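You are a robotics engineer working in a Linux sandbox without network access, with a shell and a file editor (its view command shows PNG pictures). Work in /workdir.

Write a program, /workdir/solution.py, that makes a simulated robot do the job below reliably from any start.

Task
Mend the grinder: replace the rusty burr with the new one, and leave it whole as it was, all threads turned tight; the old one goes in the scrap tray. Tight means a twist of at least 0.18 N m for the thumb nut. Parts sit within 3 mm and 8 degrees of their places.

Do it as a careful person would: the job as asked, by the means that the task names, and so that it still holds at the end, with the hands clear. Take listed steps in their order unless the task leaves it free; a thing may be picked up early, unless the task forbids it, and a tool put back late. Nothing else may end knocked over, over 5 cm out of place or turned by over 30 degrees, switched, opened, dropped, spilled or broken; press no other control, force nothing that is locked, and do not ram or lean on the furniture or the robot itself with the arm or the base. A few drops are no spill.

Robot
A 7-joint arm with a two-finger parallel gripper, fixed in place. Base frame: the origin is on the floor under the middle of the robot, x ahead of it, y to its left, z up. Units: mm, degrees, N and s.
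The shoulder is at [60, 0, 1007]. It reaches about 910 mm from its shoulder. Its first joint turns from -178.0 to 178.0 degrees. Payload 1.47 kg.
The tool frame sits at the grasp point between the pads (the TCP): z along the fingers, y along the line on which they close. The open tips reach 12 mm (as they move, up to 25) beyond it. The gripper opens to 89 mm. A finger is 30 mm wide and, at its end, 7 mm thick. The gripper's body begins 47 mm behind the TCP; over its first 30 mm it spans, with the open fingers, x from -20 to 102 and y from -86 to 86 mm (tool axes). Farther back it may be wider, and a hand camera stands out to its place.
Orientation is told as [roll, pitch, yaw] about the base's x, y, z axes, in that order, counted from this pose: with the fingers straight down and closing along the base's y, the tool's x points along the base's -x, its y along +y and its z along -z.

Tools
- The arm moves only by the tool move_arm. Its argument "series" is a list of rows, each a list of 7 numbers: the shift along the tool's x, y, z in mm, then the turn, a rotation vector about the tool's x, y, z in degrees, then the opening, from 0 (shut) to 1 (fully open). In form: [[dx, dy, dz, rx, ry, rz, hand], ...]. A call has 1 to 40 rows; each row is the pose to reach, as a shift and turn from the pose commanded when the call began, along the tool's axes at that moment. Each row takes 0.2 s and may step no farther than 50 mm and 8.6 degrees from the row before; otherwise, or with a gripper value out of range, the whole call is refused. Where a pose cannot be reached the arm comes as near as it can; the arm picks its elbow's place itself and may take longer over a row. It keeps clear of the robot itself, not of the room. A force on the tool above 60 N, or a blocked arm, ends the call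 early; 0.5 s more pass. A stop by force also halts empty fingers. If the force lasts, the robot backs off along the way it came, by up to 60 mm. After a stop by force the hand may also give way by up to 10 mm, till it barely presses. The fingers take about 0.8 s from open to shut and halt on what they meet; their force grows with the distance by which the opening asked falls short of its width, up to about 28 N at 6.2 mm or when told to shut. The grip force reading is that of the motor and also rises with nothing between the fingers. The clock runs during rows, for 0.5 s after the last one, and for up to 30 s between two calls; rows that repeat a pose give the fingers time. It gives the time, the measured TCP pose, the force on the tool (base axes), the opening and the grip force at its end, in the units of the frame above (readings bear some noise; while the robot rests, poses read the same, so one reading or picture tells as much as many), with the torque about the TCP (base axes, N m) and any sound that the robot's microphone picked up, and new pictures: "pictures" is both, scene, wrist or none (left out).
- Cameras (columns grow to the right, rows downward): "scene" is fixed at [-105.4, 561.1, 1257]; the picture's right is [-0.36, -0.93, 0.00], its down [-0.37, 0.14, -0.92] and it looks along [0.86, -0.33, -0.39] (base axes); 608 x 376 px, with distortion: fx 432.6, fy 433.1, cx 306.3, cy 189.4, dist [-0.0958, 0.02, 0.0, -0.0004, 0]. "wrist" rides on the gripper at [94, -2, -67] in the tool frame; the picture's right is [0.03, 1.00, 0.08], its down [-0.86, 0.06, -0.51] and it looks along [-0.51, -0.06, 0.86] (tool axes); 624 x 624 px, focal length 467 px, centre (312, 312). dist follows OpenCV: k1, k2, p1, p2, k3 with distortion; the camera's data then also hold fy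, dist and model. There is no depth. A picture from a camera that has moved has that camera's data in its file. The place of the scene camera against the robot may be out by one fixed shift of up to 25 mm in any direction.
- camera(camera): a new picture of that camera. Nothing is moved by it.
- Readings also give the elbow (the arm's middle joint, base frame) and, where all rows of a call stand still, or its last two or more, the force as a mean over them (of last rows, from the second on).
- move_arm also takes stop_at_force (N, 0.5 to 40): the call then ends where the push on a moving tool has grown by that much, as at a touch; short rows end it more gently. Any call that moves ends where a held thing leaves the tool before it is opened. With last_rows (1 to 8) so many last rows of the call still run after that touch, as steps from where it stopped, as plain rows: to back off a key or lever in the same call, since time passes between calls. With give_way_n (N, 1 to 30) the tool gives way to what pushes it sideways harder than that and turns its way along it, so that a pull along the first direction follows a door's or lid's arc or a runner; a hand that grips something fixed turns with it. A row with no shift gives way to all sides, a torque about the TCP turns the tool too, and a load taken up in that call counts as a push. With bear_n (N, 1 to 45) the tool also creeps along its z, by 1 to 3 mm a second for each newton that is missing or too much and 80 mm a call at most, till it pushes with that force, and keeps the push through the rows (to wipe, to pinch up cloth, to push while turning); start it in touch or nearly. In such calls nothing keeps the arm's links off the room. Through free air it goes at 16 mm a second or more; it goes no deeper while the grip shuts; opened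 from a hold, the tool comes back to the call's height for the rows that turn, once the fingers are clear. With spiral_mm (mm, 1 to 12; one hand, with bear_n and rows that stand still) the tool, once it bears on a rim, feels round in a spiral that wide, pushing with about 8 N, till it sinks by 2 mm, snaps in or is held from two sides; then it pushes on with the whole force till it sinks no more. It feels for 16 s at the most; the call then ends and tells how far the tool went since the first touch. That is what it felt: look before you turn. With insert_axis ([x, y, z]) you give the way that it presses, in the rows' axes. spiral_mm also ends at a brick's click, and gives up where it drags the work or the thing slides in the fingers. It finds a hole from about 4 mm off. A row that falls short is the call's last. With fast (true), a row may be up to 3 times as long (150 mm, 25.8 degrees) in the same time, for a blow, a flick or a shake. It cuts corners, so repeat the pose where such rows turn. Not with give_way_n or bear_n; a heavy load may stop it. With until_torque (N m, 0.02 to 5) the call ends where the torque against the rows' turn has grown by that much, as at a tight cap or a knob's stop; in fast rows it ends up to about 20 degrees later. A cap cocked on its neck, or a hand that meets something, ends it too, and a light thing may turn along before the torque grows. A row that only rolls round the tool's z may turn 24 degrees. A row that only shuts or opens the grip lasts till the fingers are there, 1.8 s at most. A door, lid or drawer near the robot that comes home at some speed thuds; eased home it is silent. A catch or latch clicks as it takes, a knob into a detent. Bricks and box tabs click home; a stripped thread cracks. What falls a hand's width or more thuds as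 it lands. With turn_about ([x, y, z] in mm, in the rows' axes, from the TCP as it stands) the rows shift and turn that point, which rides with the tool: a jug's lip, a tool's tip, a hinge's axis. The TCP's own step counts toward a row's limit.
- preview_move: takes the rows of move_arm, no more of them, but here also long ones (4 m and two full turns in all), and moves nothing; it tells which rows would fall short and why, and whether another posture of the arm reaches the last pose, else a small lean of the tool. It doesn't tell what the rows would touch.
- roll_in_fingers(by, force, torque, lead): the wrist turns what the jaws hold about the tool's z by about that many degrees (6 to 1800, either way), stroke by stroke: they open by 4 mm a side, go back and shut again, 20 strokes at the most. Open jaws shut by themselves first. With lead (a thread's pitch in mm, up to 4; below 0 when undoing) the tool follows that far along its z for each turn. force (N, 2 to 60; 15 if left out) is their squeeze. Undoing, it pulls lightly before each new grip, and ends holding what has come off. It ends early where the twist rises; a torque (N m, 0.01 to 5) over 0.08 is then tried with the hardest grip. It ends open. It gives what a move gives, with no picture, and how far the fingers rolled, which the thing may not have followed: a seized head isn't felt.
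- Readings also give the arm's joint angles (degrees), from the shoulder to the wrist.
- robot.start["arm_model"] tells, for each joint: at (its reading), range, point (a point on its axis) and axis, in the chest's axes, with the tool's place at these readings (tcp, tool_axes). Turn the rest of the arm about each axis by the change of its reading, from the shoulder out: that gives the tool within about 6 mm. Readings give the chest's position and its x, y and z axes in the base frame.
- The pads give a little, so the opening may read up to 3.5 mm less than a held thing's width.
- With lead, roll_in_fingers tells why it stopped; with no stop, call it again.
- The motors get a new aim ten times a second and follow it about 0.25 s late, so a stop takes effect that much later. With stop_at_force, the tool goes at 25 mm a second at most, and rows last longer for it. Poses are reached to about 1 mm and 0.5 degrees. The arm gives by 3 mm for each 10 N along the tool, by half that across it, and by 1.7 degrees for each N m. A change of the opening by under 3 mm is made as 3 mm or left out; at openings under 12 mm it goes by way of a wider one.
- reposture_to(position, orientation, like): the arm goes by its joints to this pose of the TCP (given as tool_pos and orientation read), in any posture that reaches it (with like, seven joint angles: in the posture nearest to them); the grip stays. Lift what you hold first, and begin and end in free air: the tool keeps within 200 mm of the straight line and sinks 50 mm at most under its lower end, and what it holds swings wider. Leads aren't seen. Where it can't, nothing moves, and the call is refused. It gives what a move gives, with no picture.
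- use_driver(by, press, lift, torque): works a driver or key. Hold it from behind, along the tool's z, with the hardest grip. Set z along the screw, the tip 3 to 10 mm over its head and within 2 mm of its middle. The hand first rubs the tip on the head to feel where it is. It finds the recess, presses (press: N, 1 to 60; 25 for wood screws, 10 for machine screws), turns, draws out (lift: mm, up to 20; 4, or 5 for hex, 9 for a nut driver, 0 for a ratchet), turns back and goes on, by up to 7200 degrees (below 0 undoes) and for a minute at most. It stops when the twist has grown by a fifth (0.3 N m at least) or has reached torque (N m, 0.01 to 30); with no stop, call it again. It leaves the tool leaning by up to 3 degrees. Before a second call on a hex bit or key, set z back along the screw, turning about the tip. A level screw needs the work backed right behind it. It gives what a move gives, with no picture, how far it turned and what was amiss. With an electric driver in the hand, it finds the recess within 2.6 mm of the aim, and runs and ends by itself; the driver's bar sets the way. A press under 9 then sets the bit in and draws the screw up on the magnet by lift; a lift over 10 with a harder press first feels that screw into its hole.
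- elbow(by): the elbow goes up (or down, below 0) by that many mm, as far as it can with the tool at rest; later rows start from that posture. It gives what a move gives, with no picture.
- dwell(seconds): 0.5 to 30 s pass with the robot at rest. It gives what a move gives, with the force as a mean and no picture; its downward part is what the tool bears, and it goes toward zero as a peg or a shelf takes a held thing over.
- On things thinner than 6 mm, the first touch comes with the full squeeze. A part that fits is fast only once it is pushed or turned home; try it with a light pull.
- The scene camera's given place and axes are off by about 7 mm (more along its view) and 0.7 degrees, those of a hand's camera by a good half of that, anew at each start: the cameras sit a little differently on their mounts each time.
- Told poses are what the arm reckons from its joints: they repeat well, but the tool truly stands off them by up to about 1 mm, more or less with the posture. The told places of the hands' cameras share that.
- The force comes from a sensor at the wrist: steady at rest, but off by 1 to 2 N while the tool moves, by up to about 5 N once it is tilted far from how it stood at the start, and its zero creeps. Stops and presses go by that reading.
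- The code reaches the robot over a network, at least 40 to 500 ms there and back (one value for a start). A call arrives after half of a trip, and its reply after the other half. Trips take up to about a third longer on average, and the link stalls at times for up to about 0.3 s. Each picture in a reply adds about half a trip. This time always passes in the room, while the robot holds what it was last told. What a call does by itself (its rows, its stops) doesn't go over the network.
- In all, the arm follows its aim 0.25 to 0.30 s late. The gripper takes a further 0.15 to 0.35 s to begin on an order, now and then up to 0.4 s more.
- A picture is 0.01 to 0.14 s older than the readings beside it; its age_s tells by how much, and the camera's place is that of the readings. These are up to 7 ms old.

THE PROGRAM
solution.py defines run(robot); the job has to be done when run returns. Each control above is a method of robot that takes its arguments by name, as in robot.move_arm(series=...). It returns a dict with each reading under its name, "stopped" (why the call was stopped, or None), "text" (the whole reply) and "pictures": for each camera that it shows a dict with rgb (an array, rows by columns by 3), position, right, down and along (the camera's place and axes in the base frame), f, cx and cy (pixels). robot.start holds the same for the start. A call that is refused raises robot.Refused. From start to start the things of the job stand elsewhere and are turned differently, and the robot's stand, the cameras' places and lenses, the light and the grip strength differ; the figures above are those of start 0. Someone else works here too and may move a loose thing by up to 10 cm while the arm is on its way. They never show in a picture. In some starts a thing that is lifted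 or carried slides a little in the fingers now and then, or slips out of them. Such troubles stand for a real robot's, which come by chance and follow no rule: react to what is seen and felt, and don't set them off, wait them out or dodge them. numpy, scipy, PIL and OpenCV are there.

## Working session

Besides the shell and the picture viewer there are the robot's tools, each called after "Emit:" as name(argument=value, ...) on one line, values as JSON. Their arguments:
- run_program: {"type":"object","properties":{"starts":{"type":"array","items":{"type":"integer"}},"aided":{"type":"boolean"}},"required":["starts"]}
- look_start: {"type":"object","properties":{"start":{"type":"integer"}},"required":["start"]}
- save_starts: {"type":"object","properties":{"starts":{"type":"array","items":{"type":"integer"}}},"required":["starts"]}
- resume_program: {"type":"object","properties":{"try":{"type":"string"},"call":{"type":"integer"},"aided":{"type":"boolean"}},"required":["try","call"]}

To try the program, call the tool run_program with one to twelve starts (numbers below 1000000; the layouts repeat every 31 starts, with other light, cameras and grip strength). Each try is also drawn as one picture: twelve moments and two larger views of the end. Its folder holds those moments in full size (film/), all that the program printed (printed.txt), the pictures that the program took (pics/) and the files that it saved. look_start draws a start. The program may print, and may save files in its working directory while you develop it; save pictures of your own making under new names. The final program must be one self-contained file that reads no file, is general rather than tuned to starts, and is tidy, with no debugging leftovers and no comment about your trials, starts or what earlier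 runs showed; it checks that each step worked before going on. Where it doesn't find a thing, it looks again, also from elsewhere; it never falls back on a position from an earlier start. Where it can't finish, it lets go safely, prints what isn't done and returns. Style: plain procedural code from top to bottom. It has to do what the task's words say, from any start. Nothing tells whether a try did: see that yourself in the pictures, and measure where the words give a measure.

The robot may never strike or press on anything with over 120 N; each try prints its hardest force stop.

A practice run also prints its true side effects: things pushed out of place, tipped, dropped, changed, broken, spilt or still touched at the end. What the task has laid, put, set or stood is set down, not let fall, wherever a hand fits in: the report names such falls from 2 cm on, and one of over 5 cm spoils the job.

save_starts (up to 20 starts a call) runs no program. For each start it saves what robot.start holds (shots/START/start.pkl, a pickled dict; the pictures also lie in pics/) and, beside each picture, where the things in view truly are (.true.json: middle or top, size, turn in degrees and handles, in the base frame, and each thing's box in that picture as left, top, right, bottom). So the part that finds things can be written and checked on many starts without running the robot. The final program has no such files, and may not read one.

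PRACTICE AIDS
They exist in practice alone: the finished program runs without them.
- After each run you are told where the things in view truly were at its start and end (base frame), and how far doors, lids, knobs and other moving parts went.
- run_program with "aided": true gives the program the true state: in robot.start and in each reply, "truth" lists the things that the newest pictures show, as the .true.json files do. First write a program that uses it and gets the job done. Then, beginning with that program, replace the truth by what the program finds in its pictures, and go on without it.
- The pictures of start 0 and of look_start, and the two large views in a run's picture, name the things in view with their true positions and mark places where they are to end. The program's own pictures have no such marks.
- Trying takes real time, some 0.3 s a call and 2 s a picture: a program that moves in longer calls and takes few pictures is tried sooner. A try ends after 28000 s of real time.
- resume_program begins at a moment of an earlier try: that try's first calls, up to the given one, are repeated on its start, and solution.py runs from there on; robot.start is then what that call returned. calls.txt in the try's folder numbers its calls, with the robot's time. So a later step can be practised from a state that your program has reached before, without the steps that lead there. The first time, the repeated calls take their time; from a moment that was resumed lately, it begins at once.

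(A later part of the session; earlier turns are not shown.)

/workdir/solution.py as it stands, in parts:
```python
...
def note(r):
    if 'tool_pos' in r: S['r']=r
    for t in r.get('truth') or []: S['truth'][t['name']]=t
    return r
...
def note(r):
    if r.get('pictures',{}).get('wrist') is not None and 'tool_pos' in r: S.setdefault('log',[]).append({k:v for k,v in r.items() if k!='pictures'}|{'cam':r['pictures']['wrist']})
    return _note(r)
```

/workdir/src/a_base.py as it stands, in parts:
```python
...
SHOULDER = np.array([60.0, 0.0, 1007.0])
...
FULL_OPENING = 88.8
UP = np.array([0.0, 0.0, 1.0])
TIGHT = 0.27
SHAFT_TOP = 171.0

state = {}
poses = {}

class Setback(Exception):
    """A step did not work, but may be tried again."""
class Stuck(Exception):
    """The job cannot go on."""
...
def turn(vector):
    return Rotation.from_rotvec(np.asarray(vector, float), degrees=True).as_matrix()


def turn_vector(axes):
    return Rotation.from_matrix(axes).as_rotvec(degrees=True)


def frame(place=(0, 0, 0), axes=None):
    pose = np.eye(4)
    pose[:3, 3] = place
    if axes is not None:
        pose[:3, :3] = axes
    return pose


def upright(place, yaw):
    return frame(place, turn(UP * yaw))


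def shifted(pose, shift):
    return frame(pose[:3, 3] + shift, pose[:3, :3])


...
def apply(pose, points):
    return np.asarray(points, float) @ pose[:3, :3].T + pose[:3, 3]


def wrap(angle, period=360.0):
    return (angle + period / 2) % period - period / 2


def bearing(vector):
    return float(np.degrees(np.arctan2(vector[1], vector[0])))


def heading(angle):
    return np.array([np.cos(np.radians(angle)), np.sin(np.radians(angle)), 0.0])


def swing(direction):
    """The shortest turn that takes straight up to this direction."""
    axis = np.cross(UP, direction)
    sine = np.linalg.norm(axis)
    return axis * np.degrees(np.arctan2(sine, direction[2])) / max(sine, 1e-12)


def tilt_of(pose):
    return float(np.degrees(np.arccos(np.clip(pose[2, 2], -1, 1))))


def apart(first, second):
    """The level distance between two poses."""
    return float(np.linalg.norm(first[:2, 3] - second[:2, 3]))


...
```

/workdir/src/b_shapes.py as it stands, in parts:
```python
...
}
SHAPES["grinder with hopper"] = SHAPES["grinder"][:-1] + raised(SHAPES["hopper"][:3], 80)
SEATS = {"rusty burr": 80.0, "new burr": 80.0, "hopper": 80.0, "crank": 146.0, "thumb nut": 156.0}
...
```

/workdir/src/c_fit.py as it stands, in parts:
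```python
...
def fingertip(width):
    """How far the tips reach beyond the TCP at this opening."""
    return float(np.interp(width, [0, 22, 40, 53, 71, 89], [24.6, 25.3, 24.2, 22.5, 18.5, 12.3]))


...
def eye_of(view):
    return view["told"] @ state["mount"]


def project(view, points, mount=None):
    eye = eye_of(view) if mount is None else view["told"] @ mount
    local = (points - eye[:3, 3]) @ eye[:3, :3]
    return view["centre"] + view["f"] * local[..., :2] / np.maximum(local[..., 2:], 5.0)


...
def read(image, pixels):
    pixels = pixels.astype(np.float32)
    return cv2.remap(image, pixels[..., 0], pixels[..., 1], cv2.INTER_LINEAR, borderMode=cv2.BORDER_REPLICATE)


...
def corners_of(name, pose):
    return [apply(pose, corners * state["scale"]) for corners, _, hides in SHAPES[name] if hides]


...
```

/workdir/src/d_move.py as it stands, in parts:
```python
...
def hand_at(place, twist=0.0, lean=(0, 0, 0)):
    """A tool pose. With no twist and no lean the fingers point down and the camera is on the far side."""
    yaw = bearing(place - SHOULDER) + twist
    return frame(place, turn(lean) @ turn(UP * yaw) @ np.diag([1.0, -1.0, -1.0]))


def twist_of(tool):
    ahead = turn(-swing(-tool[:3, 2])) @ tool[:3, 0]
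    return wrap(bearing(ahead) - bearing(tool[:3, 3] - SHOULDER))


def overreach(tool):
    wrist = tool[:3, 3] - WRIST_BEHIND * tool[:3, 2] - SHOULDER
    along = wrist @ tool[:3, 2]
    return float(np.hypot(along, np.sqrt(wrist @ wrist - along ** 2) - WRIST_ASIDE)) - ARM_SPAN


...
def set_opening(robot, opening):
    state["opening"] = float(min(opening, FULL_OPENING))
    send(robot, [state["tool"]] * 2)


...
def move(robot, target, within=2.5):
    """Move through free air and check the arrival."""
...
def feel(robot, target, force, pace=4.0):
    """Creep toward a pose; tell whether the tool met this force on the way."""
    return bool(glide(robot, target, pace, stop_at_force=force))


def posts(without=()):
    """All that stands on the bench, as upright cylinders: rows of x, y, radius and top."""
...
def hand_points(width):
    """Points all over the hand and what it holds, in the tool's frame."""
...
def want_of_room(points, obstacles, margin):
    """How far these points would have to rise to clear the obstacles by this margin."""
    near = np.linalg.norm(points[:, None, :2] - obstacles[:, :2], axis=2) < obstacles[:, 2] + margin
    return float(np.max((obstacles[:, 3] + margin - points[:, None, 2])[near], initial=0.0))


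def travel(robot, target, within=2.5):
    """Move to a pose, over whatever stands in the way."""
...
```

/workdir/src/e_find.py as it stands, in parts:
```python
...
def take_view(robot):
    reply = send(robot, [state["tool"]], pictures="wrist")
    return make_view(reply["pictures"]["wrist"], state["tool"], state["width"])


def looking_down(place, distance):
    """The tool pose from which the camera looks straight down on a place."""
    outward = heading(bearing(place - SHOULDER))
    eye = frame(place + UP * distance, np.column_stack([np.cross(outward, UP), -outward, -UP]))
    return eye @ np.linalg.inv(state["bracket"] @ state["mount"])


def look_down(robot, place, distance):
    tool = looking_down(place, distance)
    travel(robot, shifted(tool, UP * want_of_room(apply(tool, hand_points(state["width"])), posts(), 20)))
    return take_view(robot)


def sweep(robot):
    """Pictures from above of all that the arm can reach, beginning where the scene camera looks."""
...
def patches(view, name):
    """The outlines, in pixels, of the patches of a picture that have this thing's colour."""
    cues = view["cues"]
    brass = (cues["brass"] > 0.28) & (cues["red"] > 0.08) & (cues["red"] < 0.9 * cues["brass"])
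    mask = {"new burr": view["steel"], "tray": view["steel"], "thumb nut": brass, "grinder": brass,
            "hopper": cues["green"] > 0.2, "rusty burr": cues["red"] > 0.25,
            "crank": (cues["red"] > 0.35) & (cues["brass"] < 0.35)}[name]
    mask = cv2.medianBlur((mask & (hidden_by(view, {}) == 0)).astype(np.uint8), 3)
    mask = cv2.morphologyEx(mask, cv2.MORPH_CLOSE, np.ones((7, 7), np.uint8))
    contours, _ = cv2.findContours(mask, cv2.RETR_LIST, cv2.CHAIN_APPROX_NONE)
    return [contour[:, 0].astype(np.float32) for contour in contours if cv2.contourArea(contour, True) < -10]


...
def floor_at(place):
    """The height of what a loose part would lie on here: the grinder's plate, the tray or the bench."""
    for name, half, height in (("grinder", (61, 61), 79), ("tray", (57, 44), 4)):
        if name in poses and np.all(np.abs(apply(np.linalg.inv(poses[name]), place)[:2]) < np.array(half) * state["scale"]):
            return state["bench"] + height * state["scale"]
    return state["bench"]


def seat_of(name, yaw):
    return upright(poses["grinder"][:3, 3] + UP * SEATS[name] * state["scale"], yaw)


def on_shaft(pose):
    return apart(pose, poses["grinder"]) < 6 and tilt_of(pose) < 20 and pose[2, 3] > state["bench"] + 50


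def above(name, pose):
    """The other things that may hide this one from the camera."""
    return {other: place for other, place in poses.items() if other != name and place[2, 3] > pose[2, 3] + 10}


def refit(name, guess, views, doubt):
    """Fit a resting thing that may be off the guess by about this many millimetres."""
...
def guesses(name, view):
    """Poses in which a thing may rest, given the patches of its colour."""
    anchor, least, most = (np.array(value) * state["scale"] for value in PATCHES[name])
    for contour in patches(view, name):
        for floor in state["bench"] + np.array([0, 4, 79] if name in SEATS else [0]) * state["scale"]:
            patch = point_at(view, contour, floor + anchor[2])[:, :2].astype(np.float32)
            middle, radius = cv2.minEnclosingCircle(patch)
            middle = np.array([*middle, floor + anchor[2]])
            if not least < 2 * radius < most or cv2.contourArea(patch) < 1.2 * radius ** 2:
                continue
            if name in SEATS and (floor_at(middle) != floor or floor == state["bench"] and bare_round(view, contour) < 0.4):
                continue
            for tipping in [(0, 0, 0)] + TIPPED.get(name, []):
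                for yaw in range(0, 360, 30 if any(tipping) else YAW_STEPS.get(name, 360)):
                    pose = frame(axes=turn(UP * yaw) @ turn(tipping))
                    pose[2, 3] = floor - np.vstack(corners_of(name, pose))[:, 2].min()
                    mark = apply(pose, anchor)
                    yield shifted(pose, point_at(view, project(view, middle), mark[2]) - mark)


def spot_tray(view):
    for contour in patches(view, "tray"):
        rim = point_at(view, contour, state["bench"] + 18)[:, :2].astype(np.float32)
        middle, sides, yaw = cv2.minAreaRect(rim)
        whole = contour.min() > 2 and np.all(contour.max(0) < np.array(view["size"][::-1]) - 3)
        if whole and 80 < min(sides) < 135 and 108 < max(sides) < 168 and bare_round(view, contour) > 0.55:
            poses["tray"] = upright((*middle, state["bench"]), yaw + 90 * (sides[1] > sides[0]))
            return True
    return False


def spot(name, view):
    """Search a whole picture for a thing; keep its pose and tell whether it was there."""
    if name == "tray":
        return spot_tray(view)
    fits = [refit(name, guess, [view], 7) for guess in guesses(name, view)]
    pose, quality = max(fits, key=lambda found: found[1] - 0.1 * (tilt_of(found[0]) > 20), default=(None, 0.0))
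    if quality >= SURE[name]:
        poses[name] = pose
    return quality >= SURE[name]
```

```bash
cd /workdir && cat >> src/e_find.py <<'E'
def track(name, view, doubt=3.0):
    """Tell whether a thing is still about where it was, and refine its pose."""
    if name == "tray":
        return spot_tray(view)
    pose, quality = refit(name, poses[name], [view], doubt)
    found = quality >= SURE[name] and apart(pose, poses[name]) < 3 * doubt
    if found:
        keep(name, pose)
    return found


def middle_of(name):
    corners = np.vstack(corners_of(name, poses[name]))
    return (corners.min(0) + corners.max(0)) / 2


def lookouts(robot, name):
    """Pictures in which to search for a thing: round its last place, then of the whole bench."""
    if name in poses:
        place = np.append(middle_of(name)[:2], state["bench"])
        yield look_down(robot, place, 420)
        for angle in (90, 180, 270, 0):
            yield look_down(robot, place + 130 * heading(bearing(place - SHOULDER) + angle), 420)
    yield from sweep(robot)


def search(robot, name):
    """Find a thing anew, and confirm it from straight above."""
    for view in lookouts(robot, name):
        if spot(name, view):
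            place = middle_of(name)
            if spot(name, look_down(robot, place, 280)) and np.linalg.norm(middle_of(name) - place) < 110:
                return
    raise Stuck(f"the {name} is nowhere to be seen")


def inspect(robot, name, twist=0.0, doubt=3.0):
    """Take a close look at a thing; tell whether it was where it was expected, and else find it."""
    if name in SEATS and on_shaft(poses[name]):
        travel(robot, hand_at(poses["grinder"][:3, 3] + UP * (190 * state["scale"] + 42), twist))
        view = take_view(robot)
        if not track("grinder", view):
            search(robot, "grinder")
            return False
    else:
        view = look_down(robot, middle_of(name), 280 if name == "tray" else 170)
    if track(name, view, doubt):
        return True
    search(robot, name)
    return False


# ---------------------------------------------------------------- the first look round

def spot_grinder(view):
    """The grinder's rough pose from a single picture, with the hopper's size as the measure of its distance."""
    fits = []
    for contour in patches(view, "hopper"):
        middle, radius = cv2.minEnclosingCircle(contour)
        depth = 48 * view["f"][0] / radius
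        if 200 < depth < 900:
            rim = apply(eye_of(view), np.append((middle - view["centre"]) / view["f"], 1) * depth)
            fits += [fit("grinder with hopper", upright(rim - UP * 131, yaw), [view], (20, 20, 30, 0, 0, 20),
                         reaches=(20, 10, 5, 3)) for yaw in (0, 30, 60)]
    pose, quality = max(fits, key=lambda found: found[1], default=(None, 0.0))
    return pose if quality > 0.62 else None


def calibrate(robot, pose):
    """Measure the grinder's pose and size and the camera's mount together, from several sides."""
    views, whole = [], "grinder with hopper"
    state.update(mount=np.eye(4), scale=1.0, calibrated=False)
    for distance, twist in ((450, None), (370, None), (255, 0), (245, 110), (240, -110)):
        place = pose[:3, 3]
        move(robot, looking_down(place, distance) if twist is None else hand_at(place + UP * distance, twist))
        views.append(take_view(robot))
        pose, quality = fit(whole, pose, views, (15, 15, 30, 0, 0, 5), None, (30, 16, 8, 4),
                            0.04, (3, 3, 3, 0.4, 0.4, 0.4))
        if fit(whole, pose, views[-1:], (1, 1, 1, 0, 0, 1))[1] < 0.45:
            return None
    state.update(calibrated=True, bench=pose[2, 3])
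    poses["grinder"] = pose
    poses["thumb nut"] = seat_of("thumb nut", 0)
    poses["crank"], _ = max((refit("crank", seat_of("crank", yaw), views[:2], 7) for yaw in range(0, 360, 15)),
                            key=lambda found: found[1])
    pose, quality = fit(whole, pose, views, (10, 10, 10, 0, 0, 5), above("grinder", pose), (5, 3, 3),
                        0.03, (5, 5, 5, 0.6, 0.6, 0.6))
    poses["grinder"], state["bench"] = pose, pose[2, 3]
    poses["hopper"], _ = max((refit("hopper", seat_of("hopper", yaw), views, 2) for yaw in range(0, 180, 10)),
                             key=lambda found: found[1])
    poses["thumb nut"], _ = refit("thumb nut", seat_of("thumb nut", 0), views, 3)
    poses["rusty burr"] = seat_of("rusty burr", 0)
    state["yaws"] = {name: bearing(poses[name][:3, 0]) - bearing(pose[:3, 0]) for name in ("hopper", "crank")}
    return views if quality > 0.7 else None


def chart(views):
    """Map the bare bench, and note where paper stands."""
    cells = np.dstack([CELLS, np.full(CELLS.shape[:2], state["bench"])])
    bare, paper = np.zeros((2, *CELLS.shape[:2]), bool)
    for view in views:
        pixels = project(view, cells)
        inside = np.all((pixels > 4) & (pixels < np.array(view["size"][::-1]) - 5), axis=2)
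        bare |= inside & (read(view["bare"].astype(np.float32), pixels) > 0.5)
        paper |= inside & (read(view["paper"].astype(np.float32), pixels) > 0.5)
    state["bare"] = ndimage.binary_closing(bare, iterations=2)
    paper &= ~state["bare"] & (np.linalg.norm(CELLS - poses["tray"][:2, 3], axis=2) > 90)
    heights = np.minimum(2 * CELL * ndimage.distance_transform_edt(~state["bare"]), 200)
    state["paper"] = [[*CELLS[i, j], 15, state["bench"] + heights[i, j]]
                      for i, j in np.argwhere(paper) if i % 4 == 0 and j % 4 == 0]


def survey(robot):
    """Find the grinder, the new burr, the tray and the free room on the bench."""
    views, close = [], None
    for view in sweep(robot):
        views.append(view)
        if len(views) >= 3:
            rough = (spot_grinder(seen) for seen in (views if len(views) == 3 else views[-1:]))
            close = next(filter(None, (calibrate(robot, pose) for pose in rough if pose is not None)), None)
            if close:
                break
    if not close:
        raise Stuck("the grinder is nowhere to be seen")
    views += close[:2]
    for name in ("tray", "new burr"):
        if not any(spot(name, view) for view in views):
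            search(robot, name)
    chart(views)


E
python3 - <<'E'
p='/workdir/src/e_find.py'; s=open(p).read()
s=s.replace('''def spot_tray(view):''','''def keep(name, pose):
    """Store a pose. The grinder, which looks alike from four sides, takes along what sits on its shaft."""
    if name == "grinder":
        yaw = bearing(poses[name][:3, 0])
        pose = upright(pose[:3, 3], yaw + wrap(bearing(pose[:3, 0]) - yaw, 90))
        for part in [part for part in SEATS if part in poses and part != state["held"] and on_shaft(poses[part])]:
            poses[part] = pose @ np.linalg.inv(poses[name]) @ poses[part]
    poses[name] = pose


def spot_tray(view):''')
s=s.replace('''    if quality >= SURE[name]:
        poses[name] = pose
''','''    if quality >= SURE[name]:
        keep(name, pose)
''')
s=s.replace('''    for contour in patches(view, name):
        for floor''','''    if name in ("crank", "thumb nut"):
        yield from (seat_of(name, yaw) for yaw in range(0, 360, YAW_STEPS.get(name, 360)))
    for contour in patches(view, name):
        for floor''')
s=s.replace("found[1] - 0.1 * (tilt_of","found[1] - 0.25 * (tilt_of")
open(p,'w').write(s)
p='/workdir/src/a_base.py'; s=open(p).read()
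s=s.replace("SHAFT_TOP = 171.0\n","SHAFT_TOP = 171.0\nCELL = 5.0\nCELLS = np.moveaxis(np.mgrid[-1000:1200:CELL, -1100:1100:CELL], 0, 2)\n")
open(p,'w').write(s)
E
cat > src/f_handle.py <<'E'
# ---------------------------------------------------------------- taking and putting

# For each part: its width where it is gripped, the height of the pads' lowest corner, and the tool's tilts.
# A burr can only be held by its foot, and the tool leans so that the shaft passes in front of the hand.
GRIPS = {"thumb nut": (26, 3.5, (0, 10, 20)), "crank": (20, 1.8, (0, 5, -5)), "hopper": (21, 54, (0, 5, 10, 15)),
         "rusty burr": (37, 0.0, (30, 38)), "new burr": (37, 0.0, (30, 38))}


def grip_on(name, yaw, tilt):
    """The tool's pose in the frame of an upright part."""
    width, height, _ = GRIPS[name]
    side = -1 if tilt >= 0 else 1
    past_axis = min(15, 2 / max(np.tan(np.radians(abs(tilt))), 1e-6))
    corner = frame((side * past_axis, 0, height * state["scale"]), turn((0, -tilt, 0)) @ np.diag([1.0, -1.0, -1.0]))
    return upright((0, 0, 0), yaw) @ corner @ frame((-side * 15, 0, -fingertip(width * state["scale"])))


def awkwardness(tool, name, rise):
    """A cost of working at this tool pose and rising from it: for reach, twist and things in the way."""
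    twist = abs(twist_of(tool))
    points = apply(tool, hand_points(GRIPS[name][0] + 10))
    stack = [other for other in poses if apart(poses[other], tool) < 25 or other == name]
    return (5 * max(overreach(shifted(tool, UP * rise)) + 3, 0) + twist / 20 + 20 * max(twist - 160, 0)
            + 10 * min(want_of_room(points, posts(stack), 6), 30))


def wanted_yaw(name):
    return bearing(poses["grinder"][:3, 0]) + state["yaws"][name]


def levelled(pose):
    return frame(pose[:3, 3], turn(-swing(pose[:3, 2])) @ pose[:3, :3])


def way_off(name):
    """How far a part has to rise from its seat to be clear of the shaft."""
    return (SHAFT_TOP - SEATS[name]) * state["scale"] + 7


def choose_grip(name, destination):
    """The handiest tool pose for taking an upright part to its destination."""
    pose, choices = levelled(poses[name]), []
    outward = bearing(pose[:3, 3] - SHOULDER) - bearing(pose[:3, 0])
    tilts = (0,) if name == "thumb nut" and on_shaft(pose) else GRIPS[name][2]
    for yaw in (0, 180) if name == "crank" else outward + np.arange(-150, 151, 30):
        for tilt in tilts:
            grip = grip_on(name, yaw, tilt)
            cost = awkwardness(pose @ grip, name, way_off(name) if on_shaft(pose) else 0)
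            cost += 2 * abs(tilt - tilts[0]) + 30 * (name == "crank" and yaw == 180)
            if destination == "shaft" and name in state["yaws"]:
                cost += awkwardness(seat_of(name, wanted_yaw(name)) @ grip, name, way_off(name))
            choices.append((cost, pose @ grip))
    return min(choices, key=lambda choice: choice[0])[1]


def reach_for(robot, name, destination):
    """Bring the open fingers round a part."""
    if not any(inspect(robot, name, twist_of(choose_grip(name, destination))) for _ in range(3)):
        raise Setback(f"the {name} can't be made out")
    tool, opening = choose_grip(name, destination), GRIPS[name][0] * state["scale"] + 9
    state["opening"] = opening
    travel(robot, shifted(tool, UP * want_of_room(apply(tool, hand_points(opening)), posts(), 8)), 0.6)
    set_opening(robot, opening)
    if feel(robot, shifted(tool, UP * 4), 4):
        raise Setback(f"the fingers met something above the {name}")
    to_floor = GRIPS[name][1] == 0
    feel(robot, shifted(tool, UP * -3 * to_floor), 3, 1.2)
    if state["tool"][2, 3] > tool[2, 3] + 2.5:
        raise Setback(f"the fingers don't get down beside the {name}")


def grasp(robot, name):
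    """Shut the fingers on a part, and measure how it sits in them."""
    set_opening(robot, 0)
    if not -7 < state["width"] - GRIPS[name][0] * state["scale"] < 4:
        raise Setback(f"the fingers missed the {name}")
    tilt = 5 if name == "crank" else 0
    pose, quality = fit(name, poses[name], [take_view(robot)], (1, 1, 0, tilt, tilt, 5))
    if quality < SURE[name] or name == "new burr":
        pose = poses[name]
    state.update(held=name, hold=np.linalg.inv(state["tool"]) @ pose)


def roll_nut(robot, direction, **options):
    """Turn the nut on its thread till the turning stops by itself; return why it did."""
    for _ in range(8):
        reply = note(robot.roll_in_fingers(by=direction * 1080, force=20, lead=direction * PITCH, **options))
        if reply["stopped"]:
            return reply["stopped"]
        set_opening(robot, GRIPS["thumb nut"][0] * state["scale"] + 9)
        move(robot, hand_at(np.append(poses["grinder"][:2, 3], state["tool"][2, 3])), 0.6)
    raise Setback("the thumb nut turns without end")


def take(robot, name, destination):
    """Grip a part and lift it clear, the nut by way of its thread."""
    reach_for(robot, name, destination)
    threaded = on_shaft(poses[name])
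    grasp(robot, name)
    if name == "thumb nut" and threaded:
        state["held"] = None
        why = roll_nut(robot, -1, torque=0.6)
        if "come off" not in why:
            raise Setback(f"the thumb nut does not come off: {why}")
        state.update(held=name, opening=0.0)
        poses[name] = state["tool"] @ state["hold"]
    rise = seat_of(name, 0)[2, 3] + way_off(name) - poses[name][2, 3] if threaded else 12
    if feel(robot, shifted(state["tool"], UP * rise), 8):
        raise Setback(f"the {name} catches on its way up")


def holding_at(pose):
    """The tool pose that has the held part at this pose."""
    return pose @ np.linalg.inv(state["hold"])


def handy_pose(place):
    """An upright pose of the held part at a place, turned as suits the arm best."""
    outward = bearing(place - SHOULDER) - bearing(np.linalg.inv(state["hold"])[:3, 0])
    choices = [upright(place, outward + twist) for twist in range(-120, 121, 30)]
    return min(choices, key=lambda pose: awkwardness(holding_at(pose), state["held"], 0))


def check_hold(view):
    """See whether the held part has slid in the fingers."""
    name = state["held"]
    pose, quality = fit(name, poses[name], [view], (0.1, 0.1, 4, 4, 4, 4), reaches=(20, 8, 3))
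    if quality >= SURE[name]:
        poses[name], state["hold"] = pose, np.linalg.inv(state["tool"]) @ pose


def let_go(robot):
    """Open the fingers a little, rise clear of all things and open them fully."""
    state["held"] = None
    set_opening(robot, max(state["width"] + 9, state["opening"]))
    rise = want_of_room(apply(state["tool"], hand_points(state["width"])), posts(), 10)
    move(robot, shifted(state["tool"], UP * max(rise, 10)))
    state["opening"] = FULL_OPENING


def parking_place(name):
    """A place on the bench with room for a part and for the hand, near the grinder and well within reach."""
    room = CELL * ndimage.distance_transform_edt(state["bare"])
    for x, y, radius, top in posts():
        room = np.minimum(room, np.linalg.norm(CELLS - (x, y), axis=2) - radius - 0.15 * (top - state["bench"]))
    reach = np.linalg.norm(CELLS - SHOULDER[:2], axis=2)
    score = (np.minimum(room, 85 if name == "thumb nut" else 110) - 0.4 * np.maximum(np.abs(reach - 540) - 110, 0)
             - 0.1 * np.linalg.norm(CELLS - poses["grinder"][:2, 3], axis=2))
    return np.append(CELLS[np.unravel_index(np.argmax(score), score.shape)], state["bench"])


def set_down(robot, place):
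    """Stand the held part on the bench or in the tray, with its middle at this place."""
    name, pose = state["held"], handy_pose(place)
    if name == "crank":
        pose = pose @ frame((-42, 0, 0))
    travel(robot, holding_at(shifted(pose, UP * 32)))
    check_hold(take_view(robot))
    if feel(robot, holding_at(shifted(pose, UP * 10)), 4):
        state["bare"] &= np.linalg.norm(CELLS - place[:2], axis=2) > 40
        raise Setback(f"something is in the way of the {name}")
    feel(robot, holding_at(shifted(pose, UP * -8)), 4, 1.5)
    let_go(robot)
    poses[name] = pose


def thread_on(robot):
    """Lower the held part down the shaft, feeling round for its hole wherever it stops short."""
    name = state["held"]
    for _ in range(3):
        seat = seat_of(name, wanted_yaw(name)) if name in state["yaws"] else handy_pose(seat_of(name, 0)[:3, 3])
        travel(robot, holding_at(shifted(seat, UP * (way_off(name) + 6))))
        view = take_view(robot)
        if track("grinder", view):
            break
        search(robot, "grinder")
    else:
        raise Setback("the grinder can't be made out")
    check_hold(view)
    seat = seat_of(name, wanted_yaw(name) if name in state["yaws"] else bearing(seat[:3, 0]))
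    height, lowest, middle, pokes = way_off(name) - 2, np.inf, np.zeros(3), 0
    while pokes < 22:
        aim = middle + 0.6 * np.sqrt(pokes) * heading(137.5 * pokes)
        move(robot, holding_at(shifted(seat, aim + UP * height)), 0.35)
        feel(robot, holding_at(shifted(seat, aim - UP * 5)), 4 if name == "hopper" else 3, 2)
        gap = poses[name][2, 3] - seat[2, 3]
        if gap < (10 if name == "thumb nut" else 4):
            let_go(robot)
            poses[name] = shifted(seat, UP * gap * (name == "thumb nut"))
            return
        if gap < lowest - 4:
            lowest, middle, pokes = gap, aim, 0
        height, pokes = gap + 2, pokes + 1
        move(robot, shifted(state["tool"], UP * 2), 1)
    raise Setback(f"the {name} does not go down the shaft")


def is_at(name, destination):
    pose = poses[name]
    if destination == "shaft":
        turned = abs(wrap(bearing(pose[:3, 0]) - wanted_yaw(name))) if name in state["yaws"] else 0
        gap = pose[2, 3] - seat_of(name, 0)[2, 3]
        return on_shaft(pose) and gap < (11 if name == "thumb nut" else 4) and turned < 6
    floor = (floor_at(middle_of(name)) - state["bench"]) / state["scale"]
    return not on_shaft(pose) and (0 < floor < 10 if destination == "tray" else floor == 0)


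def free_the_hand(robot):
    """Set down whatever is held, and draw back."""
    if state["held"]:
        points = apply(state["tool"], hand_points(state["width"]))
        if not feel(robot, shifted(state["tool"], UP * (want_of_room(points, posts(), 8) + 2)), 8):
            set_down(robot, parking_place(state["held"]))
            return
        feel(robot, shifted(state["tool"], UP * -100), 4, 2)
    let_go(robot)


def transfer(robot, name, destination):
    """Bring a part to the bench, the tray or the shaft, and see that it is there."""
    for attempt in range(7):
        try:
            if attempt:
                free_the_hand(robot)
                search(robot, name)
            if not is_at(name, destination):
                if destination == "tray":
                    inspect(robot, "tray")
                take(robot, name, destination)
                if destination == "shaft":
                    thread_on(robot)
                elif destination == "tray":
                    inspect(robot, "tray")
                    set_down(robot, poses["tray"][:3, 3] + UP * 4)
                else:
                    set_down(robot, parking_place(name))
            inspect(robot, name, twist_of(state["tool"]), 5)
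            if is_at(name, destination):
                return
        except Setback as trouble:
            print(f"Trying again: {trouble}.")
    raise Stuck(f"the {name} could not be brought to the {destination}")


def tighten(robot):
    reach_for(robot, "thumb nut", "shaft")
    why = roll_nut(robot, 1, torque=TIGHT)
    print(why, state["reply"]["text"])
    let_go(robot)
    inspect(robot, "thumb nut", 0, 7)


# ---------------------------------------------------------------- the job

STEPS = [("thumb nut", "bench"), ("crank", "bench"), ("hopper", "bench"), ("rusty burr", "tray"),
         ("new burr", "shaft"), ("hopper", "shaft"), ("crank", "shaft"), ("thumb nut", "shaft")]


def run(robot):
    poses.clear()
    state.clear()
    state.update(grey=np.full(3, 100.0), mount=np.eye(4), scale=1.0, calibrated=False, held=None, paper=[],
                 opening=FULL_OPENING)
    note(robot.start)
    picture = robot.start["pictures"]["wrist"]
    eye = frame(picture["position"], np.column_stack([picture["right"], picture["down"], picture["along"]]))
    state["bracket"] = np.linalg.inv(state["tool"]) @ eye
    try:
        survey(robot)
        for name, destination in STEPS:
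            transfer(robot, name, destination)
        tighten(robot)
    except (Setback, Stuck) as trouble:
        print(f"Giving up: {trouble}.")
E
sed -i 's/^TIGHT = 0.27/TIGHT, PITCH = 0.27, 1.0/' src/a_base.py
cat > dev/wrap.py <<'E'


# ======== dev logging ========
import pickle as _pk, time as _tm, traceback as _tb
np.set_printoptions(precision=1,suppress=True,linewidth=200)
_L=open('log.txt','w'); _D={'fits':[],'views':[],'snaps':[]}; _C={'n':0,'truth':{},'depth':0}
def _log(*a): print('%3d %5.0f'%(_C['n'],state.get('reply',{}).get('clock',0)),'  '*_C['depth'],*a,file=_L); _L.flush()
def _p(p): return '(%.1f %.1f %.1f y%.1f t%.1f)'%(*p[:3,3],bearing(p[:3,0]),tilt_of(p))
class _Robot:
    def __init__(s,r): s._r=r; s.start=r.start; s.Refused=r.Refused
    def __getattr__(s,n):
        f=getattr(s._r,n)
        def g(**k):
            try: r=f(**k)
            except s.Refused as e:
                _C['n']+=1; _log('REFUSED',n,e); raise
            _C['n']+=1
            for t in r.get('truth') or []: _C['truth'][t['name']]=dict(t,n=_C['n'])
            if 'tool_pos' in r:
                print('%3d %5.0f'%(_C['n'],r['clock']),n,len(k.get('series',[])),{a:b for a,b in k.items() if a!='series'},r['tool_pos'],r['orientation'],'F',r['contact_force'],'T',r['ft_torque'],'w',r['gripper_width'],'J',[round(x) for x in r['joint angles']],r['stopped'] or '',file=_M); _M.flush()
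            if n=='roll_in_fingers': _log('roll',k,r['stopped'],r['tool_pos'],r['orientation'],[l for l in r['text'].split('\n') if l.split(':')[0] not in ('clock','tool_pos','orientation','joint angles','elbow','chest position','chest axes','grasp_force',"joints allow a turn about the tool's z of")])
            elif 'sound' in r.get('text',''): _log('sound',[l for l in r['text'].split('\n') if 'sound' in l])
            return r
        return g
_M=open('moves.txt','w')
def _truth(name):
    t=_C['truth'].get({'grinder':'coffee grinder','tray':'scrap tray'}.get(name,name))
    return '' if not t or t['n']<_C['n']-1 else 'TRUE %s z%s y%s t%s'%(t['centre'][:2],t['foot_top_z'][0],t['yaw'],t['tilt'])
def _wrap(fn,post=None,pre=False):
    f=globals()[fn]
    def g(*a,**k):
        args=[x for x in a if isinstance(x,str)]
        if pre: _log('>',fn,*args); _C['depth']+=1
        try: r=f(*a,**k)
        except Setback as e:
            if pre: _log('SETBACK',e)
            raise
        finally:
            if pre: _C['depth']-=1
        if post: post(a,r)
        return r
    globals()[fn]=g
def _snap(a,r): _D['snaps'].append((_C['n'],[x for x in a if isinstance(x,str)],_pk.dumps(({k:v for k,v in state.items() if k!='reply'},poses))))
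def _view(a,r):
    r['id']=len(_D['views']); _D['views'].append((_C['n'],{k:v for k,v in a[0].items() if k!='rgb'},a[1],a[2],state['grey'].copy()))
def _fit(a,r): _C['q']=r[1]; _D['fits'].append((_C['n'],a[0],a[1],[v['id'] for v in a[2]],r[0],r[1],state['mount'],state['scale'],a[4] if len(a)>4 else None))
def _hold():
    h=state['hold']; return 'hold %s %s'%(h[:3,3],turn_vector(h[:3,:3]@turn(-UP*(bearing(h[0,:3])*-1))@np.diag([1.,-1,-1])))
_wrap('make_view',_view); _wrap('fit',_fit)
_wrap('track',lambda a,r:_log('track',a[0],r,'q%.2f'%_C['q'],_p(poses[a[0]]),_truth(a[0])))
_wrap('spot',lambda a,r:_log('spot',a[0],r,_p(poses[a[0]]) if r else '',_truth(a[0])))
_wrap('calibrate',lambda a,r:_log('calibrate',r is not None,'s%.3f'%state['scale'],state['mount'][:3,3],turn_vector(state['mount'][:3,:3]),{k:_p(v) for k,v in poses.items()},_truth('thumb nut'),_truth('grinder')))
_wrap('grasp',lambda a,r:_log('grasp',a[1],'w',state['width'],'q%.2f'%_C['q'],_hold(),_truth(a[1])))
_wrap('check_hold',lambda a,r:_log('check_hold','q%.2f'%_C['q'],_hold(),_p(poses[state['held']]),_truth(state['held'])))
_wrap('feel',lambda a,r:_log('feel',r,'tool-target',state['tool'][:3,3]-a[1][:3,3],'F',state['reply']['contact_force']))
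for _n in ('search','thread_on','set_down','free_the_hand','tighten'): _wrap(_n,None,True)
for _n in ('transfer','survey'): _wrap(_n,_snap,True)
_run=run
def run(robot):
    try: _run(_Robot(robot))
    except Exception: print(_tb.format_exc()[-900:])
    finally: _pk.dump(_D,open('dev.pkl','wb')); _log('END',{k:_p(v) for k,v in poses.items()})
E
cat > dev/build.sh <<'E'
#!/bin/bash
cd /workdir
cat src/*.py > solution.py
if [ "$1" != "final" ]; then cat dev/wrap.py $@ >> solution.py; fi
python3 -m py_compile solution.py && wc -l solution.py
E
chmod +x dev/build.sh; dev/build.sh; python3 -m pyflakes solution.py 2>&1 | head
```

```text
1091 solution.py
python3.13: No module named pyflakes
```

Emit:
run_program(starts=[4,11,13], aided=true)

```text
start 4: the program ran to its end; ended at 487 s after 123 calls; force stops 0; side effects: none; picture: runs/014_start4/film.png
truly, at the start (base frame, mm): coffee grinder middle [472.0, 374.0, 822.0], turned -52.0 degrees; new burr middle [491.0, 573.0, 751.0], turned -122.0 degrees; hopper middle [475.0, 377.0, 849.0], turned -52.0 degrees; crank middle [503.0, 342.0, 900.0], turned -52.0 degrees; thumb nut middle [475.0, 377.0, 904.0], turned 29.0 degrees; rusty burr middle [475.0, 377.0, 829.0], turned -52.0 degrees; mill scrap top [722.0, 105.0, 742.0], turned -47.0 degrees
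truly, at the end (base frame, mm): coffee grinder middle [472.0, 374.0, 822.0], turned -51.0 degrees; new burr middle [491.0, 573.0, 751.0], turned -122.0 degrees; hopper middle [475.0, 377.0, 849.0], turned -51.0 degrees; crank middle [504.0, 341.0, 898.0], turned -51.0 degrees; thumb nut middle [475.0, 377.0, 908.0], turned 15.0 degrees; mill scrap top [722.0, 105.0, 742.0], turned -47.0 degrees
Trying again: the thumb nut does not come off: it turns too hard, or the strokes slip, at about 0.55 N m.
Trying again: the thumb nut does not come off: it turns too hard, or the strokes slip, at about 0.55 N m.
Trying again: the arm fell short of a pose.
Trying again: the arm fell short of a pose.
Trying again: the arm fell short of a pose.
Trying again: the arm fell short of a pose.
Trying again: the arm fell short of a pose.
Giving up: the thumb nut could not be brought to the bench.

start 11: the program ran to its end; ended at 166 s after 63 calls; force stops 0; side effects: mill nut was turned back after it was tightened; picture: runs/014_start11/film.png
truly, at the start (base frame, mm): coffee grinder middle [427.0, 342.0, 818.0], turned -49.0 degrees; new burr middle [309.0, 497.0, 748.0], turned -46.0 degrees; hopper middle [430.0, 344.0, 845.0], turned -49.0 degrees; crank middle [458.0, 312.0, 897.0], turned -49.0 degrees; thumb nut middle [430.0, 344.0, 898.0], turned -49.0 degrees; rusty burr middle [430.0, 344.0, 825.0], turned -49.0 degrees; mill scrap top [661.0, 98.0, 739.0], turned -36.0 degrees
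truly, at the end (base frame, mm): coffee grinder middle [427.0, 342.0, 818.0], turned -49.0 degrees; new burr middle [309.0, 497.0, 748.0], turned -46.0 degrees; hopper middle [430.0, 345.0, 845.0], turned -49.0 degrees; crank middle [459.0, 311.0, 893.0], turned -49.0 degrees; thumb nut middle [430.0, 345.0, 901.0], turned 133.0 degrees; rusty burr middle [430.0, 345.0, 825.0], turned -49.0 degrees; mill scrap top [661.0, 98.0, 739.0], turned -36.0 degrees; leaflet middle [748.0, 564.0, 866.0], turned -30.0 degrees; scrap tray middle [661.0, 98.0, 747.0], turned -36.0 degrees
Trying again: the arm fell short of a pose.
Trying again: the arm fell short of a pose.
Trying again: the arm fell short of a pose.
Trying again: the arm fell short of a pose.
Trying again: the arm fell short of a pose.
Trying again: the arm fell short of a pose.
Trying again: the arm fell short of a pose.
Giving up: the thumb nut could not be brought to the bench.

start 13: the program ran to its end; ended at 593 s after 266 calls; force stops 0; side effects: mill burr worn is still touched; picture: runs/014_start13/film.png
truly, at the start (base frame, mm): coffee grinder middle [454.0, 574.0, 824.0], turned -61.0 degrees; new burr middle [179.0, 610.0, 752.0], turned -156.0 degrees; hopper middle [457.0, 576.0, 851.0], turned -61.0 degrees; crank middle [479.0, 536.0, 902.0], turned -61.0 degrees; thumb nut middle [457.0, 576.0, 908.0], turned -99.0 degrees; mill scrap top [626.0, 219.0, 743.0], turned -45.0 degrees; scrap tray middle [626.0, 219.0, 751.0], turned -45.0 degrees
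truly, at the end (base frame, mm): coffee grinder middle [465.0, 583.0, 824.0], turned 6.0 degrees; new burr middle [179.0, 610.0, 752.0], turned -156.0 degrees; hopper middle [265.0, 511.0, 772.0], turned 20.0 degrees; crank middle [505.0, 375.0, 760.0], turned 41.0 degrees; thumb nut middle [394.0, 448.0, 751.0], turned 89.0 degrees; rusty burr middle [465.0, 588.0, 832.0], turned 2.0 degrees; mill scrap top [626.0, 219.0, 743.0], turned -45.0 degrees; leaflet middle [667.0, 741.0, 875.0], turned -38.0 degrees; scrap tray middle [626.0, 219.0, 751.0], turned -45.0 degrees
Trying again: the thumb nut slipped out of the fingers.
Trying again: the fingers missed the rusty burr.
Trying again: the fingers missed the rusty burr.
Trying again: the fingers missed the rusty burr.
Trying again: the fingers missed the rusty burr.
Trying again: the fingers missed the rusty burr.
Trying again: the fingers missed the rusty burr.
Trying again: the fingers missed the rusty burr.
Giving up: the rusty burr could not be brought to the tray.
```

```bash
cd /workdir && cut -c1-330 runs/014_start13/log.txt | head -70; echo; cut -c1-400 runs/014_start4/log.txt | grep -E "roll|calib|grasp"; sed -n 22,36p runs/014_start11/moves.txt | cut -c1-220
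```

```text
  0     0  > survey
 17    36    calibrate True s0.995 [ 0.3 -1.9 -2.4] [ 0.7 -0.  -0. ] {'grinder': '(457.3 575.9 739.5 y28.5 t0.0)', 'thumb nut': '(457.1 575.6 897.0 y-6.6 t0.0)', 'crank': '(456.9 578.0 897.1 y-63.0 t8.2)', 'hopper': '(457.3 575.9 819.1 y116.6 t0.0)', 'rusty burr': '(457.3 575.9 819.0 y0.0 t0.0)'} TRUE [457.0, 576.0] z896.0 y-99.
 17    36    spot tray False  
 17    36    spot tray True (623.8 222.5 739.5 y135.7 t0.0) 
 17    36    spot new burr True (178.9 610.3 739.5 y1.0 t0.0) TRUE [179.0, 610.0] z739.0 y-156.0 t0
 17    36  > transfer thumb nut bench
 19    42    track grinder True q0.89 (457.2 575.8 739.5 y28.5 t0.0) TRUE [454.0, 574.0] z739.0 y-61.0 t0
 19    42    track thumb nut True q0.61 (457.5 575.9 897.2 y1.4 t0.0) TRUE [457.0, 576.0] z896.0 y-99.0 t0
 24    49    feel False tool-target [-0.1  0.5 -0.1] F [-0.1, 0.2, 0.1]
 25    51    feel False tool-target [ 0.1 -0.3  0.1] F [-0.2, 0.1, -0.2]
 27    53    grasp thumb nut w 24.3 q0.85 hold [-0.   0.1 28.5] [-0.  -0.2  0. ] TRUE [457.0, 576.0] z896.0 y-100.0 t0
 28    53    roll {'by': -1080, 'force': 20, 'lead': -1.0, 'torque': 0.6} None [456.4, 575.4, 928.3] [0.2, -0.7, 35.9] ['contact_force: [0.0, 0.1, 0.1]', 'mean force: [0.1, 0.26, 0.01]', 'ft_torque: [-0.02, 0.0, 0.0]', 'gripper_width: 37.2', 'fingers rolled: -880.0', 'strokes: 6']
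 34   130    roll {'by': -1080, 'force': 20, 'lead': -1.0, 'torque': 0.6} None [456.6, 574.6, 930.5] [-0.3, 0.7, 4.0] ['contact_force: [-0.2, 0.3, 0.3]', 'mean force: [-0.02, 0.66, -0.03]', 'ft_torque: [-0.05, -0.03, 0.0]', 'gripper_width: 39.1', 'fingers rolled: -726.0', 'strokes: 6']
 37   204    roll {'by': -1080, 'force': 20, 'lead': -1.0, 'torque': 0.6} it has come off its thread and is still held [455.0, 574.8, 934.4] [0.2, -0.3, 35.2] ['contact_force: [-0.3, 0.2, -0.4]', 'ft_torque: [-0.03, -0.05, 0.0]', 'gripper_width: 25.1', 'fingers rolled: -160.0', 'strokes: 2', 'stopped: it has come off its thread 
 38   215    feel False tool-target [-0.3  0.4  0.1] F [-0.3, 0.5, -0.5]
 38   215    > set_down
 40   220      SETBACK the thumb nut slipped out of the fingers
 40   220    > free_the_hand
 42   222    > search thumb nut
 44   226      spot thumb nut True (393.7 448.0 739.5 y-4.1 t0.0) TRUE [394.0, 448.0] z739.0 y89.0 t0
 46   228      spot thumb nut True (393.9 448.2 739.5 y-12.0 t0.0) TRUE [394.0, 448.0] z739.0 y89.0 t0
 48   231    track thumb nut True q0.92 (393.7 448.4 739.5 y-22.5 t0.0) TRUE [394.0, 448.0] z739.0 y89.0 t0
 48   231  > transfer crank bench
 51   238    track grinder False q0.12 (457.2 575.8 739.5 y28.5 t0.0) TRUE [458.0, 573.0] z739.0 y6.0 t0
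 51   238    > search grinder
 53   244      spot grinder True (457.6 577.3 739.5 y6.0 t0.0) TRUE [458.0, 573.0] z739.0 y6.0 t0
 55   247      spot grinder True (457.7 577.4 739.5 y6.0 t0.0) TRUE [458.0, 573.0] z739.0 y6.0 t0
 57   255    track grinder True q0.85 (457.7 577.5 739.5 y6.0 t0.0) TRUE [458.0, 573.0] z739.0 y6.0 t0
 57   255    track crank False q0.06 (458.2 579.5 897.1 y-85.4 t8.2) TRUE [504.0, 582.0] z873.0 y6.0 t8
 57   255    > search crank
 59   262      spot crank True (457.2 577.5 889.2 y4.5 t8.8) TRUE [504.0, 582.0] z873.0 y6.0 t8
 61   264      spot crank True (457.9 577.5 892.1 y5.4 t9.4) TRUE [504.0, 582.0] z873.0 y6.0 t8
 63   268    track grinder True q0.91 (457.7 577.3 739.5 y6.1 t0.0) TRUE [458.0, 573.0] z739.0 y6.0 t0
 63   268    track crank True q0.58 (459.0 577.2 892.9 y5.6 t10.1) TRUE [504.0, 582.0] z873.0 y6.0 t8
 66   272    feel False tool-target [ 0.  -0.2 -0.2] F [-0.3, 0.4, 0.5]
 67   274    feel False tool-target [-0.2  0.8  0.2] F [-0.3, 0.2, 0.2]
 69   277    grasp crank w 17.9 q0.52 hold [-0.1  1.2 28.6] [ -3.2 -14.1   0.4] TRUE [504.0, 583.0] z872.0 y6.0 t8
 70   279    feel False tool-target [0.1 0.  0.1] F [-0.2, 0.2, -0.7]
 70   279    > set_down
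 74   287      check_hold q0.40 hold [-0.8  1.2 31.1] [ -2.9 -19.3   0.5] (473.3 346.7 768.8 y41.9 t5.2) TRUE [506.0, 376.0] z757.0 y41.0 t4
 75   289      feel False tool-target [ 0.5 -0.2 -0.4] F [-0.2, 0.2, -0.4]
 76   292      feel True tool-target [ 1.3  0.2 12.4] F [-0.3, 0.4, 0.9]
 80   296    track crank True q0.51 (472.9 348.7 739.5 y40.1 t0.0) TRUE [505.0, 375.0] z739.0 y41.0 t0
 80   296  > transfer hopper bench
 82   300    track grinder True q0.92 (457.6 577.3 739.5 y6.0 t0.0) TRUE [458.0, 573.0] z739.0 y6.0 t0
 82   300    track hopper True q0.75 (457.1 577.2 819.4 y94.1 t0.0) TRUE [457.0, 577.0] z819.0 y4.0 t0
 87   306    feel False tool-target [ 0.3 -0.1  0.3] F [-0.3, 0.0, 0.5]
 88   308    feel False tool-target [ 0.2 -0.3 -0.2] F [-0.4, 0.1, 0.3]
 90   310    grasp hopper w 21.7 q0.67 hold [-5.1  0.  80. ] [-0. -5.  0.] TRUE [457.0, 577.0] z819.0 y4.0 t0
 91   318    feel False tool-target [ 0.1  0.5 -0.5] F [-0.6, 0.2, -2.2]
 91   318    > set_down
 95   324      check_hold q0.60 hold [-5.1  0.  79.8] [-0.1 -4.6  0. ] (264.9 509.3 772.5 y104.3 t0.3) TRUE [265.0, 510.0] z771.0 y16.0 t0
 96   326      feel False tool-target [ 0.5 -0.  -0.4] F [-0.3, 0.1, -2.2]
 97   329      feel True tool-target [0.2 0.4 8.5] F [-0.4, 0.0, -1.5]
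101   334    track hopper True q0.75 (265.0 510.8 739.5 y106.6 t0.0) TRUE [265.0, 511.0] z739.0 y20.0 t0
101   334  > transfer rusty burr tray
103   338    track tray True q0.75 (626.6 219.5 739.5 y134.8 t0.0) TRUE [626.0, 219.0] z739.0 y-45.0 t0
105   342    track grinder True q0.92 (457.8 577.2 739.5 y6.0 t0.0) TRUE [458.0, 573.0] z739.0 y6.0 t0
105   342    track rusty burr False q0.43 (457.8 577.2 819.0 y-22.5 t0.0) TRUE [457.0, 577.0] z819.0 y6.0 t0
105   342    > search rusty burr
107   345      spot rusty burr True (539.8 392.4 739.5 y-24.8 t0.0) TRUE [457.0, 577.0] z819.0 y6.0 t0
109   348      spot rusty burr False  TRUE [457.0, 577.0] z819.0 y6.0 t0
111   352      spot rusty burr True (452.6 579.6 844.0 y-169.5 t178.6) TRUE [457.0, 577.0] z819.0 y6.0 t0
113   354      spot rusty burr True (457.0 577.1 843.9 y164.9 t179.8) TRUE [457.0, 577.0] z819.0 y6.0 t0
115   357    track rusty burr True q0.93 (457.2 577.0 843.6 y178.5 t176.0) TRUE [457.0, 577.0] z819.0 y6.0 t0
118   361    feel False tool-target [-0.4  0.3 -0.1] F [-0.6, 0.4, 0.4]
119   363    feel False tool-target [ 0.1  0.2 -0.9] F [-0.5, 0.1, 0.5]
120   365    > free_the_hand
123   369    > search rusty burr
125   372      spot rusty burr True (539.8 392.3 739.5 y-22.5 t0.0) TRUE [459.0, 579.0] z819.0 y2.0 t0

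 17    39    calibrate True s0.970 [-0.8 -1.9  7.9] [-0.1  0.4 -0.6] {'grinder': '(476.3 376.2 739.5 y38.2 t0.0)', 'thumb nut': '(476.3 375.9 892.8 y18.7 t0.0)', 'crank': '(476.5 377.0 882.9 y-53.1 t5.2)', 'hopper': '(476.3 376.2 817.2 y125.9 t0.0)', 'rusty burr': '(476.3 376.2 817.1 y0.0 t0.0)'} TRUE [475.0, 377.0] z892.0 y29.0 t0 TRUE [472.0, 374.0] z738.0 y-52.0 t0
 27    58    grasp thumb nut w 24.8 q0.44 hold [ 0.4  0.3 28. ] [ 0.4 -0.2 -0. ] TRUE [475.0, 377.0] z892.0 y29.0 t0
 28    58    roll {'by': -1080, 'force': 20, 'lead': -1.0, 'torque': 0.6} None [475.8, 376.1, 922.4] [0.5, -0.7, 21.7] ['contact_force: [0.3, -0.1, -0.2]', 'mean force: [0.25, -0.07, -0.29]', 'ft_torque: [0.01, 0.04, 0.0]', 'gripper_width: 37.1', 'fingers rolled: -880.0', 'strokes: 6']
 31   132    roll {'by': -1080, 'force': 20, 'lead': -1.0, 'torque': 0.6} it turns too hard, or the strokes slip, at about 0.55 N m [476.8, 375.7, 924.2] [0.0, 0.0, -35.6] ['contact_force: [-0.2, -0.1, -0.3]', 'mean force: [-0.11, 0.06, -0.11]', 'ft_torque: [0.01, -0.02, -0.01]', 'gripper_width: 38.4', 'fingers rolled: -603.0', 'strokes: 6', 'stopped: it turns too hard, or the strokes slip, at abo
 62   247    grasp thumb nut w 24.3 q0.56 hold [ 1.1 -0.1 28.7] [ 0.1 -0.4 -0. ] TRUE [475.0, 377.0] z896.0 y14.0 t0
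 63   247    roll {'by': -1080, 'force': 20, 'lead': -1.0, 'torque': 0.6} None [476.0, 376.0, 927.8] [0.0, -0.3, 20.6] ['contact_force: [0.1, -0.1, 0.1]', 'mean force: [0.12, -0.16, 0.19]', 'ft_torque: [0.01, 0.01, 0.0]', 'gripper_width: 37.6', 'fingers rolled: -880.0', 'strokes: 6']
 66   330    roll {'by': -1080, 'force': 20, 'lead': -1.0, 'torque': 0.6} it turns too hard, or the strokes slip, at about 0.55 N m [476.5, 376.2, 929.8] [0.0, 0.1, 10.6] ['contact_force: [0.1, -0.1, 0.6]', 'mean force: [0.08, -0.19, 0.46]', 'ft_torque: [0.02, 0.01, -0.01]', 'gripper_width: 36.5', 'fingers rolled: -655.0', 'strokes: 6', 'stopped: it turns too hard, or the strokes slip, at about 0.
 22    50 move_arm 1 {} [430.6, 345.0, 943.8] [0.0, 0.2, -137.3] F [0.0, 0.0, -0.1] T [0.0, 0.01, 0.01] w 34.0 J [18, 9, 27, 111, -4, 61, 4] 
 23    52 move_arm 2 {} [430.8, 344.9, 943.9] [0.0, 0.2, -137.3] F [0.1, 0.1, -0.1] T [-0.02, 0.02, 0.01] w 34.0 J [18, 9, 27, 111, -4, 61, 4] 
 24    54 move_arm 9 {'stop_at_force': 4} [431.6, 343.8, 919.6] [0.2, -0.3, -137.3] F [-0.4, -0.1, 0.1] T [0.03, -0.06, 0.01] w 34.0 J [18, 11, 26, 113, -6, 58, 4] 
 25    56 move_arm 5 {'stop_at_force': 3} [430.7, 345.3, 915.2] [0.0, 0.2, -137.3] F [0.1, -0.3, 0.1] T [0.05, 0.02, 0.01] w 34.0 J [18, 11, 26, 114, -6, 56, 4] 
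 26    58 move_arm 2 {} [431.1, 344.8, 915.1] [0.0, 0.2, -137.3] F [1.6, -1.8, 0.2] T [0.03, 0.0, 0.0] w 25.2 J [18, 11, 26, 114, -6, 56, 4] 
 27    59 move_arm 1 {'pictures': 'wrist'} [431.1, 344.8, 915.1] [0.0, 0.2, -137.3] F [2.1, -2.1, 0.4] T [0.01, 0.03, 0.0] w 25.2 J [18, 11, 26, 114, -6, 56, 4] 
 28   125 roll_in_fingers 0 {'by': -1080, 'force': 20, 'lead': -1.0, 'torque': 0.6} [431.1, 344.4, 918.0] [-0.2, 0.5, 45.7] F [-0.2, -0.6, -0.2] T [0.09, -0.04, 0.0] w 38.4 J [4, 13, 41, 113, -10, 58, -175] 
 29   126 move_arm 2 {} [431.1, 344.5, 918.0] [-0.2, 0.5, 45.7] F [-0.1, -0.3, -0.1] T [0.04, -0.02, 0.01] w 34.4 J [4, 13, 41, 113, -10, 58, -175] 
 30   129 move_arm 25 {} [431.6, 344.0, 918.2] [0.2, 0.3, 85.5] F [0.3, -0.3, 0.6] T [0.04, 0.02, -0.01] w 34.4 J [-16, 94, 116, 106, -86, 117, -175] 
 31   130 move_arm 24 {} [431.0, 344.2, 918.2] [0.2, 0.4, 85.6] F [-0.1, -0.5, 0.3] T [0.07, -0.02, 0.0] w 34.4 J [-16, 94, 116, 106, -86, 117, -175] 
 32   131 move_arm 24 {} [431.0, 344.2, 918.1] [0.2, 0.4, 85.6] F [0.2, -0.5, 0.4] T [0.07, 0.03, 0.0] w 34.4 J [-16, 94, 116, 106, -86, 117, -175] 
 33   132 move_arm 24 {} [431.0, 344.2, 918.2] [0.2, 0.4, 85.6] F [0.0, -0.7, 0.2] T [0.1, -0.01, 0.0] w 34.4 J [-16, 94, 116, 106, -86, 117, -175] 
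 34   134 move_arm 2 {} [431.0, 344.2, 918.2] [0.2, 0.4, 85.6] F [0.2, -0.5, 0.3] T [0.08, 0.02, 0.01] w 43.3 J [-16, 94, 116, 106, -86, 117, -175] 
 35   135 move_arm 1 {} [430.5, 343.8, 944.5] [0.2, 0.4, 85.6] F [0.1, -0.4, 0.0] T [0.05, 0.01, 0.0] w 43.3 J [-15, 91, 118, 104, -84, 118, -175] 
 36   136 move_arm 25 {} [429.4, 344.5, 945.2] [0.1, 0.0, 86.2] F [0.4, -0.4, 0.0] T [0.05, 0.06, 0.01] w 88.8 J [-11, 98, 125, 104, -90, 126, -175] 
```

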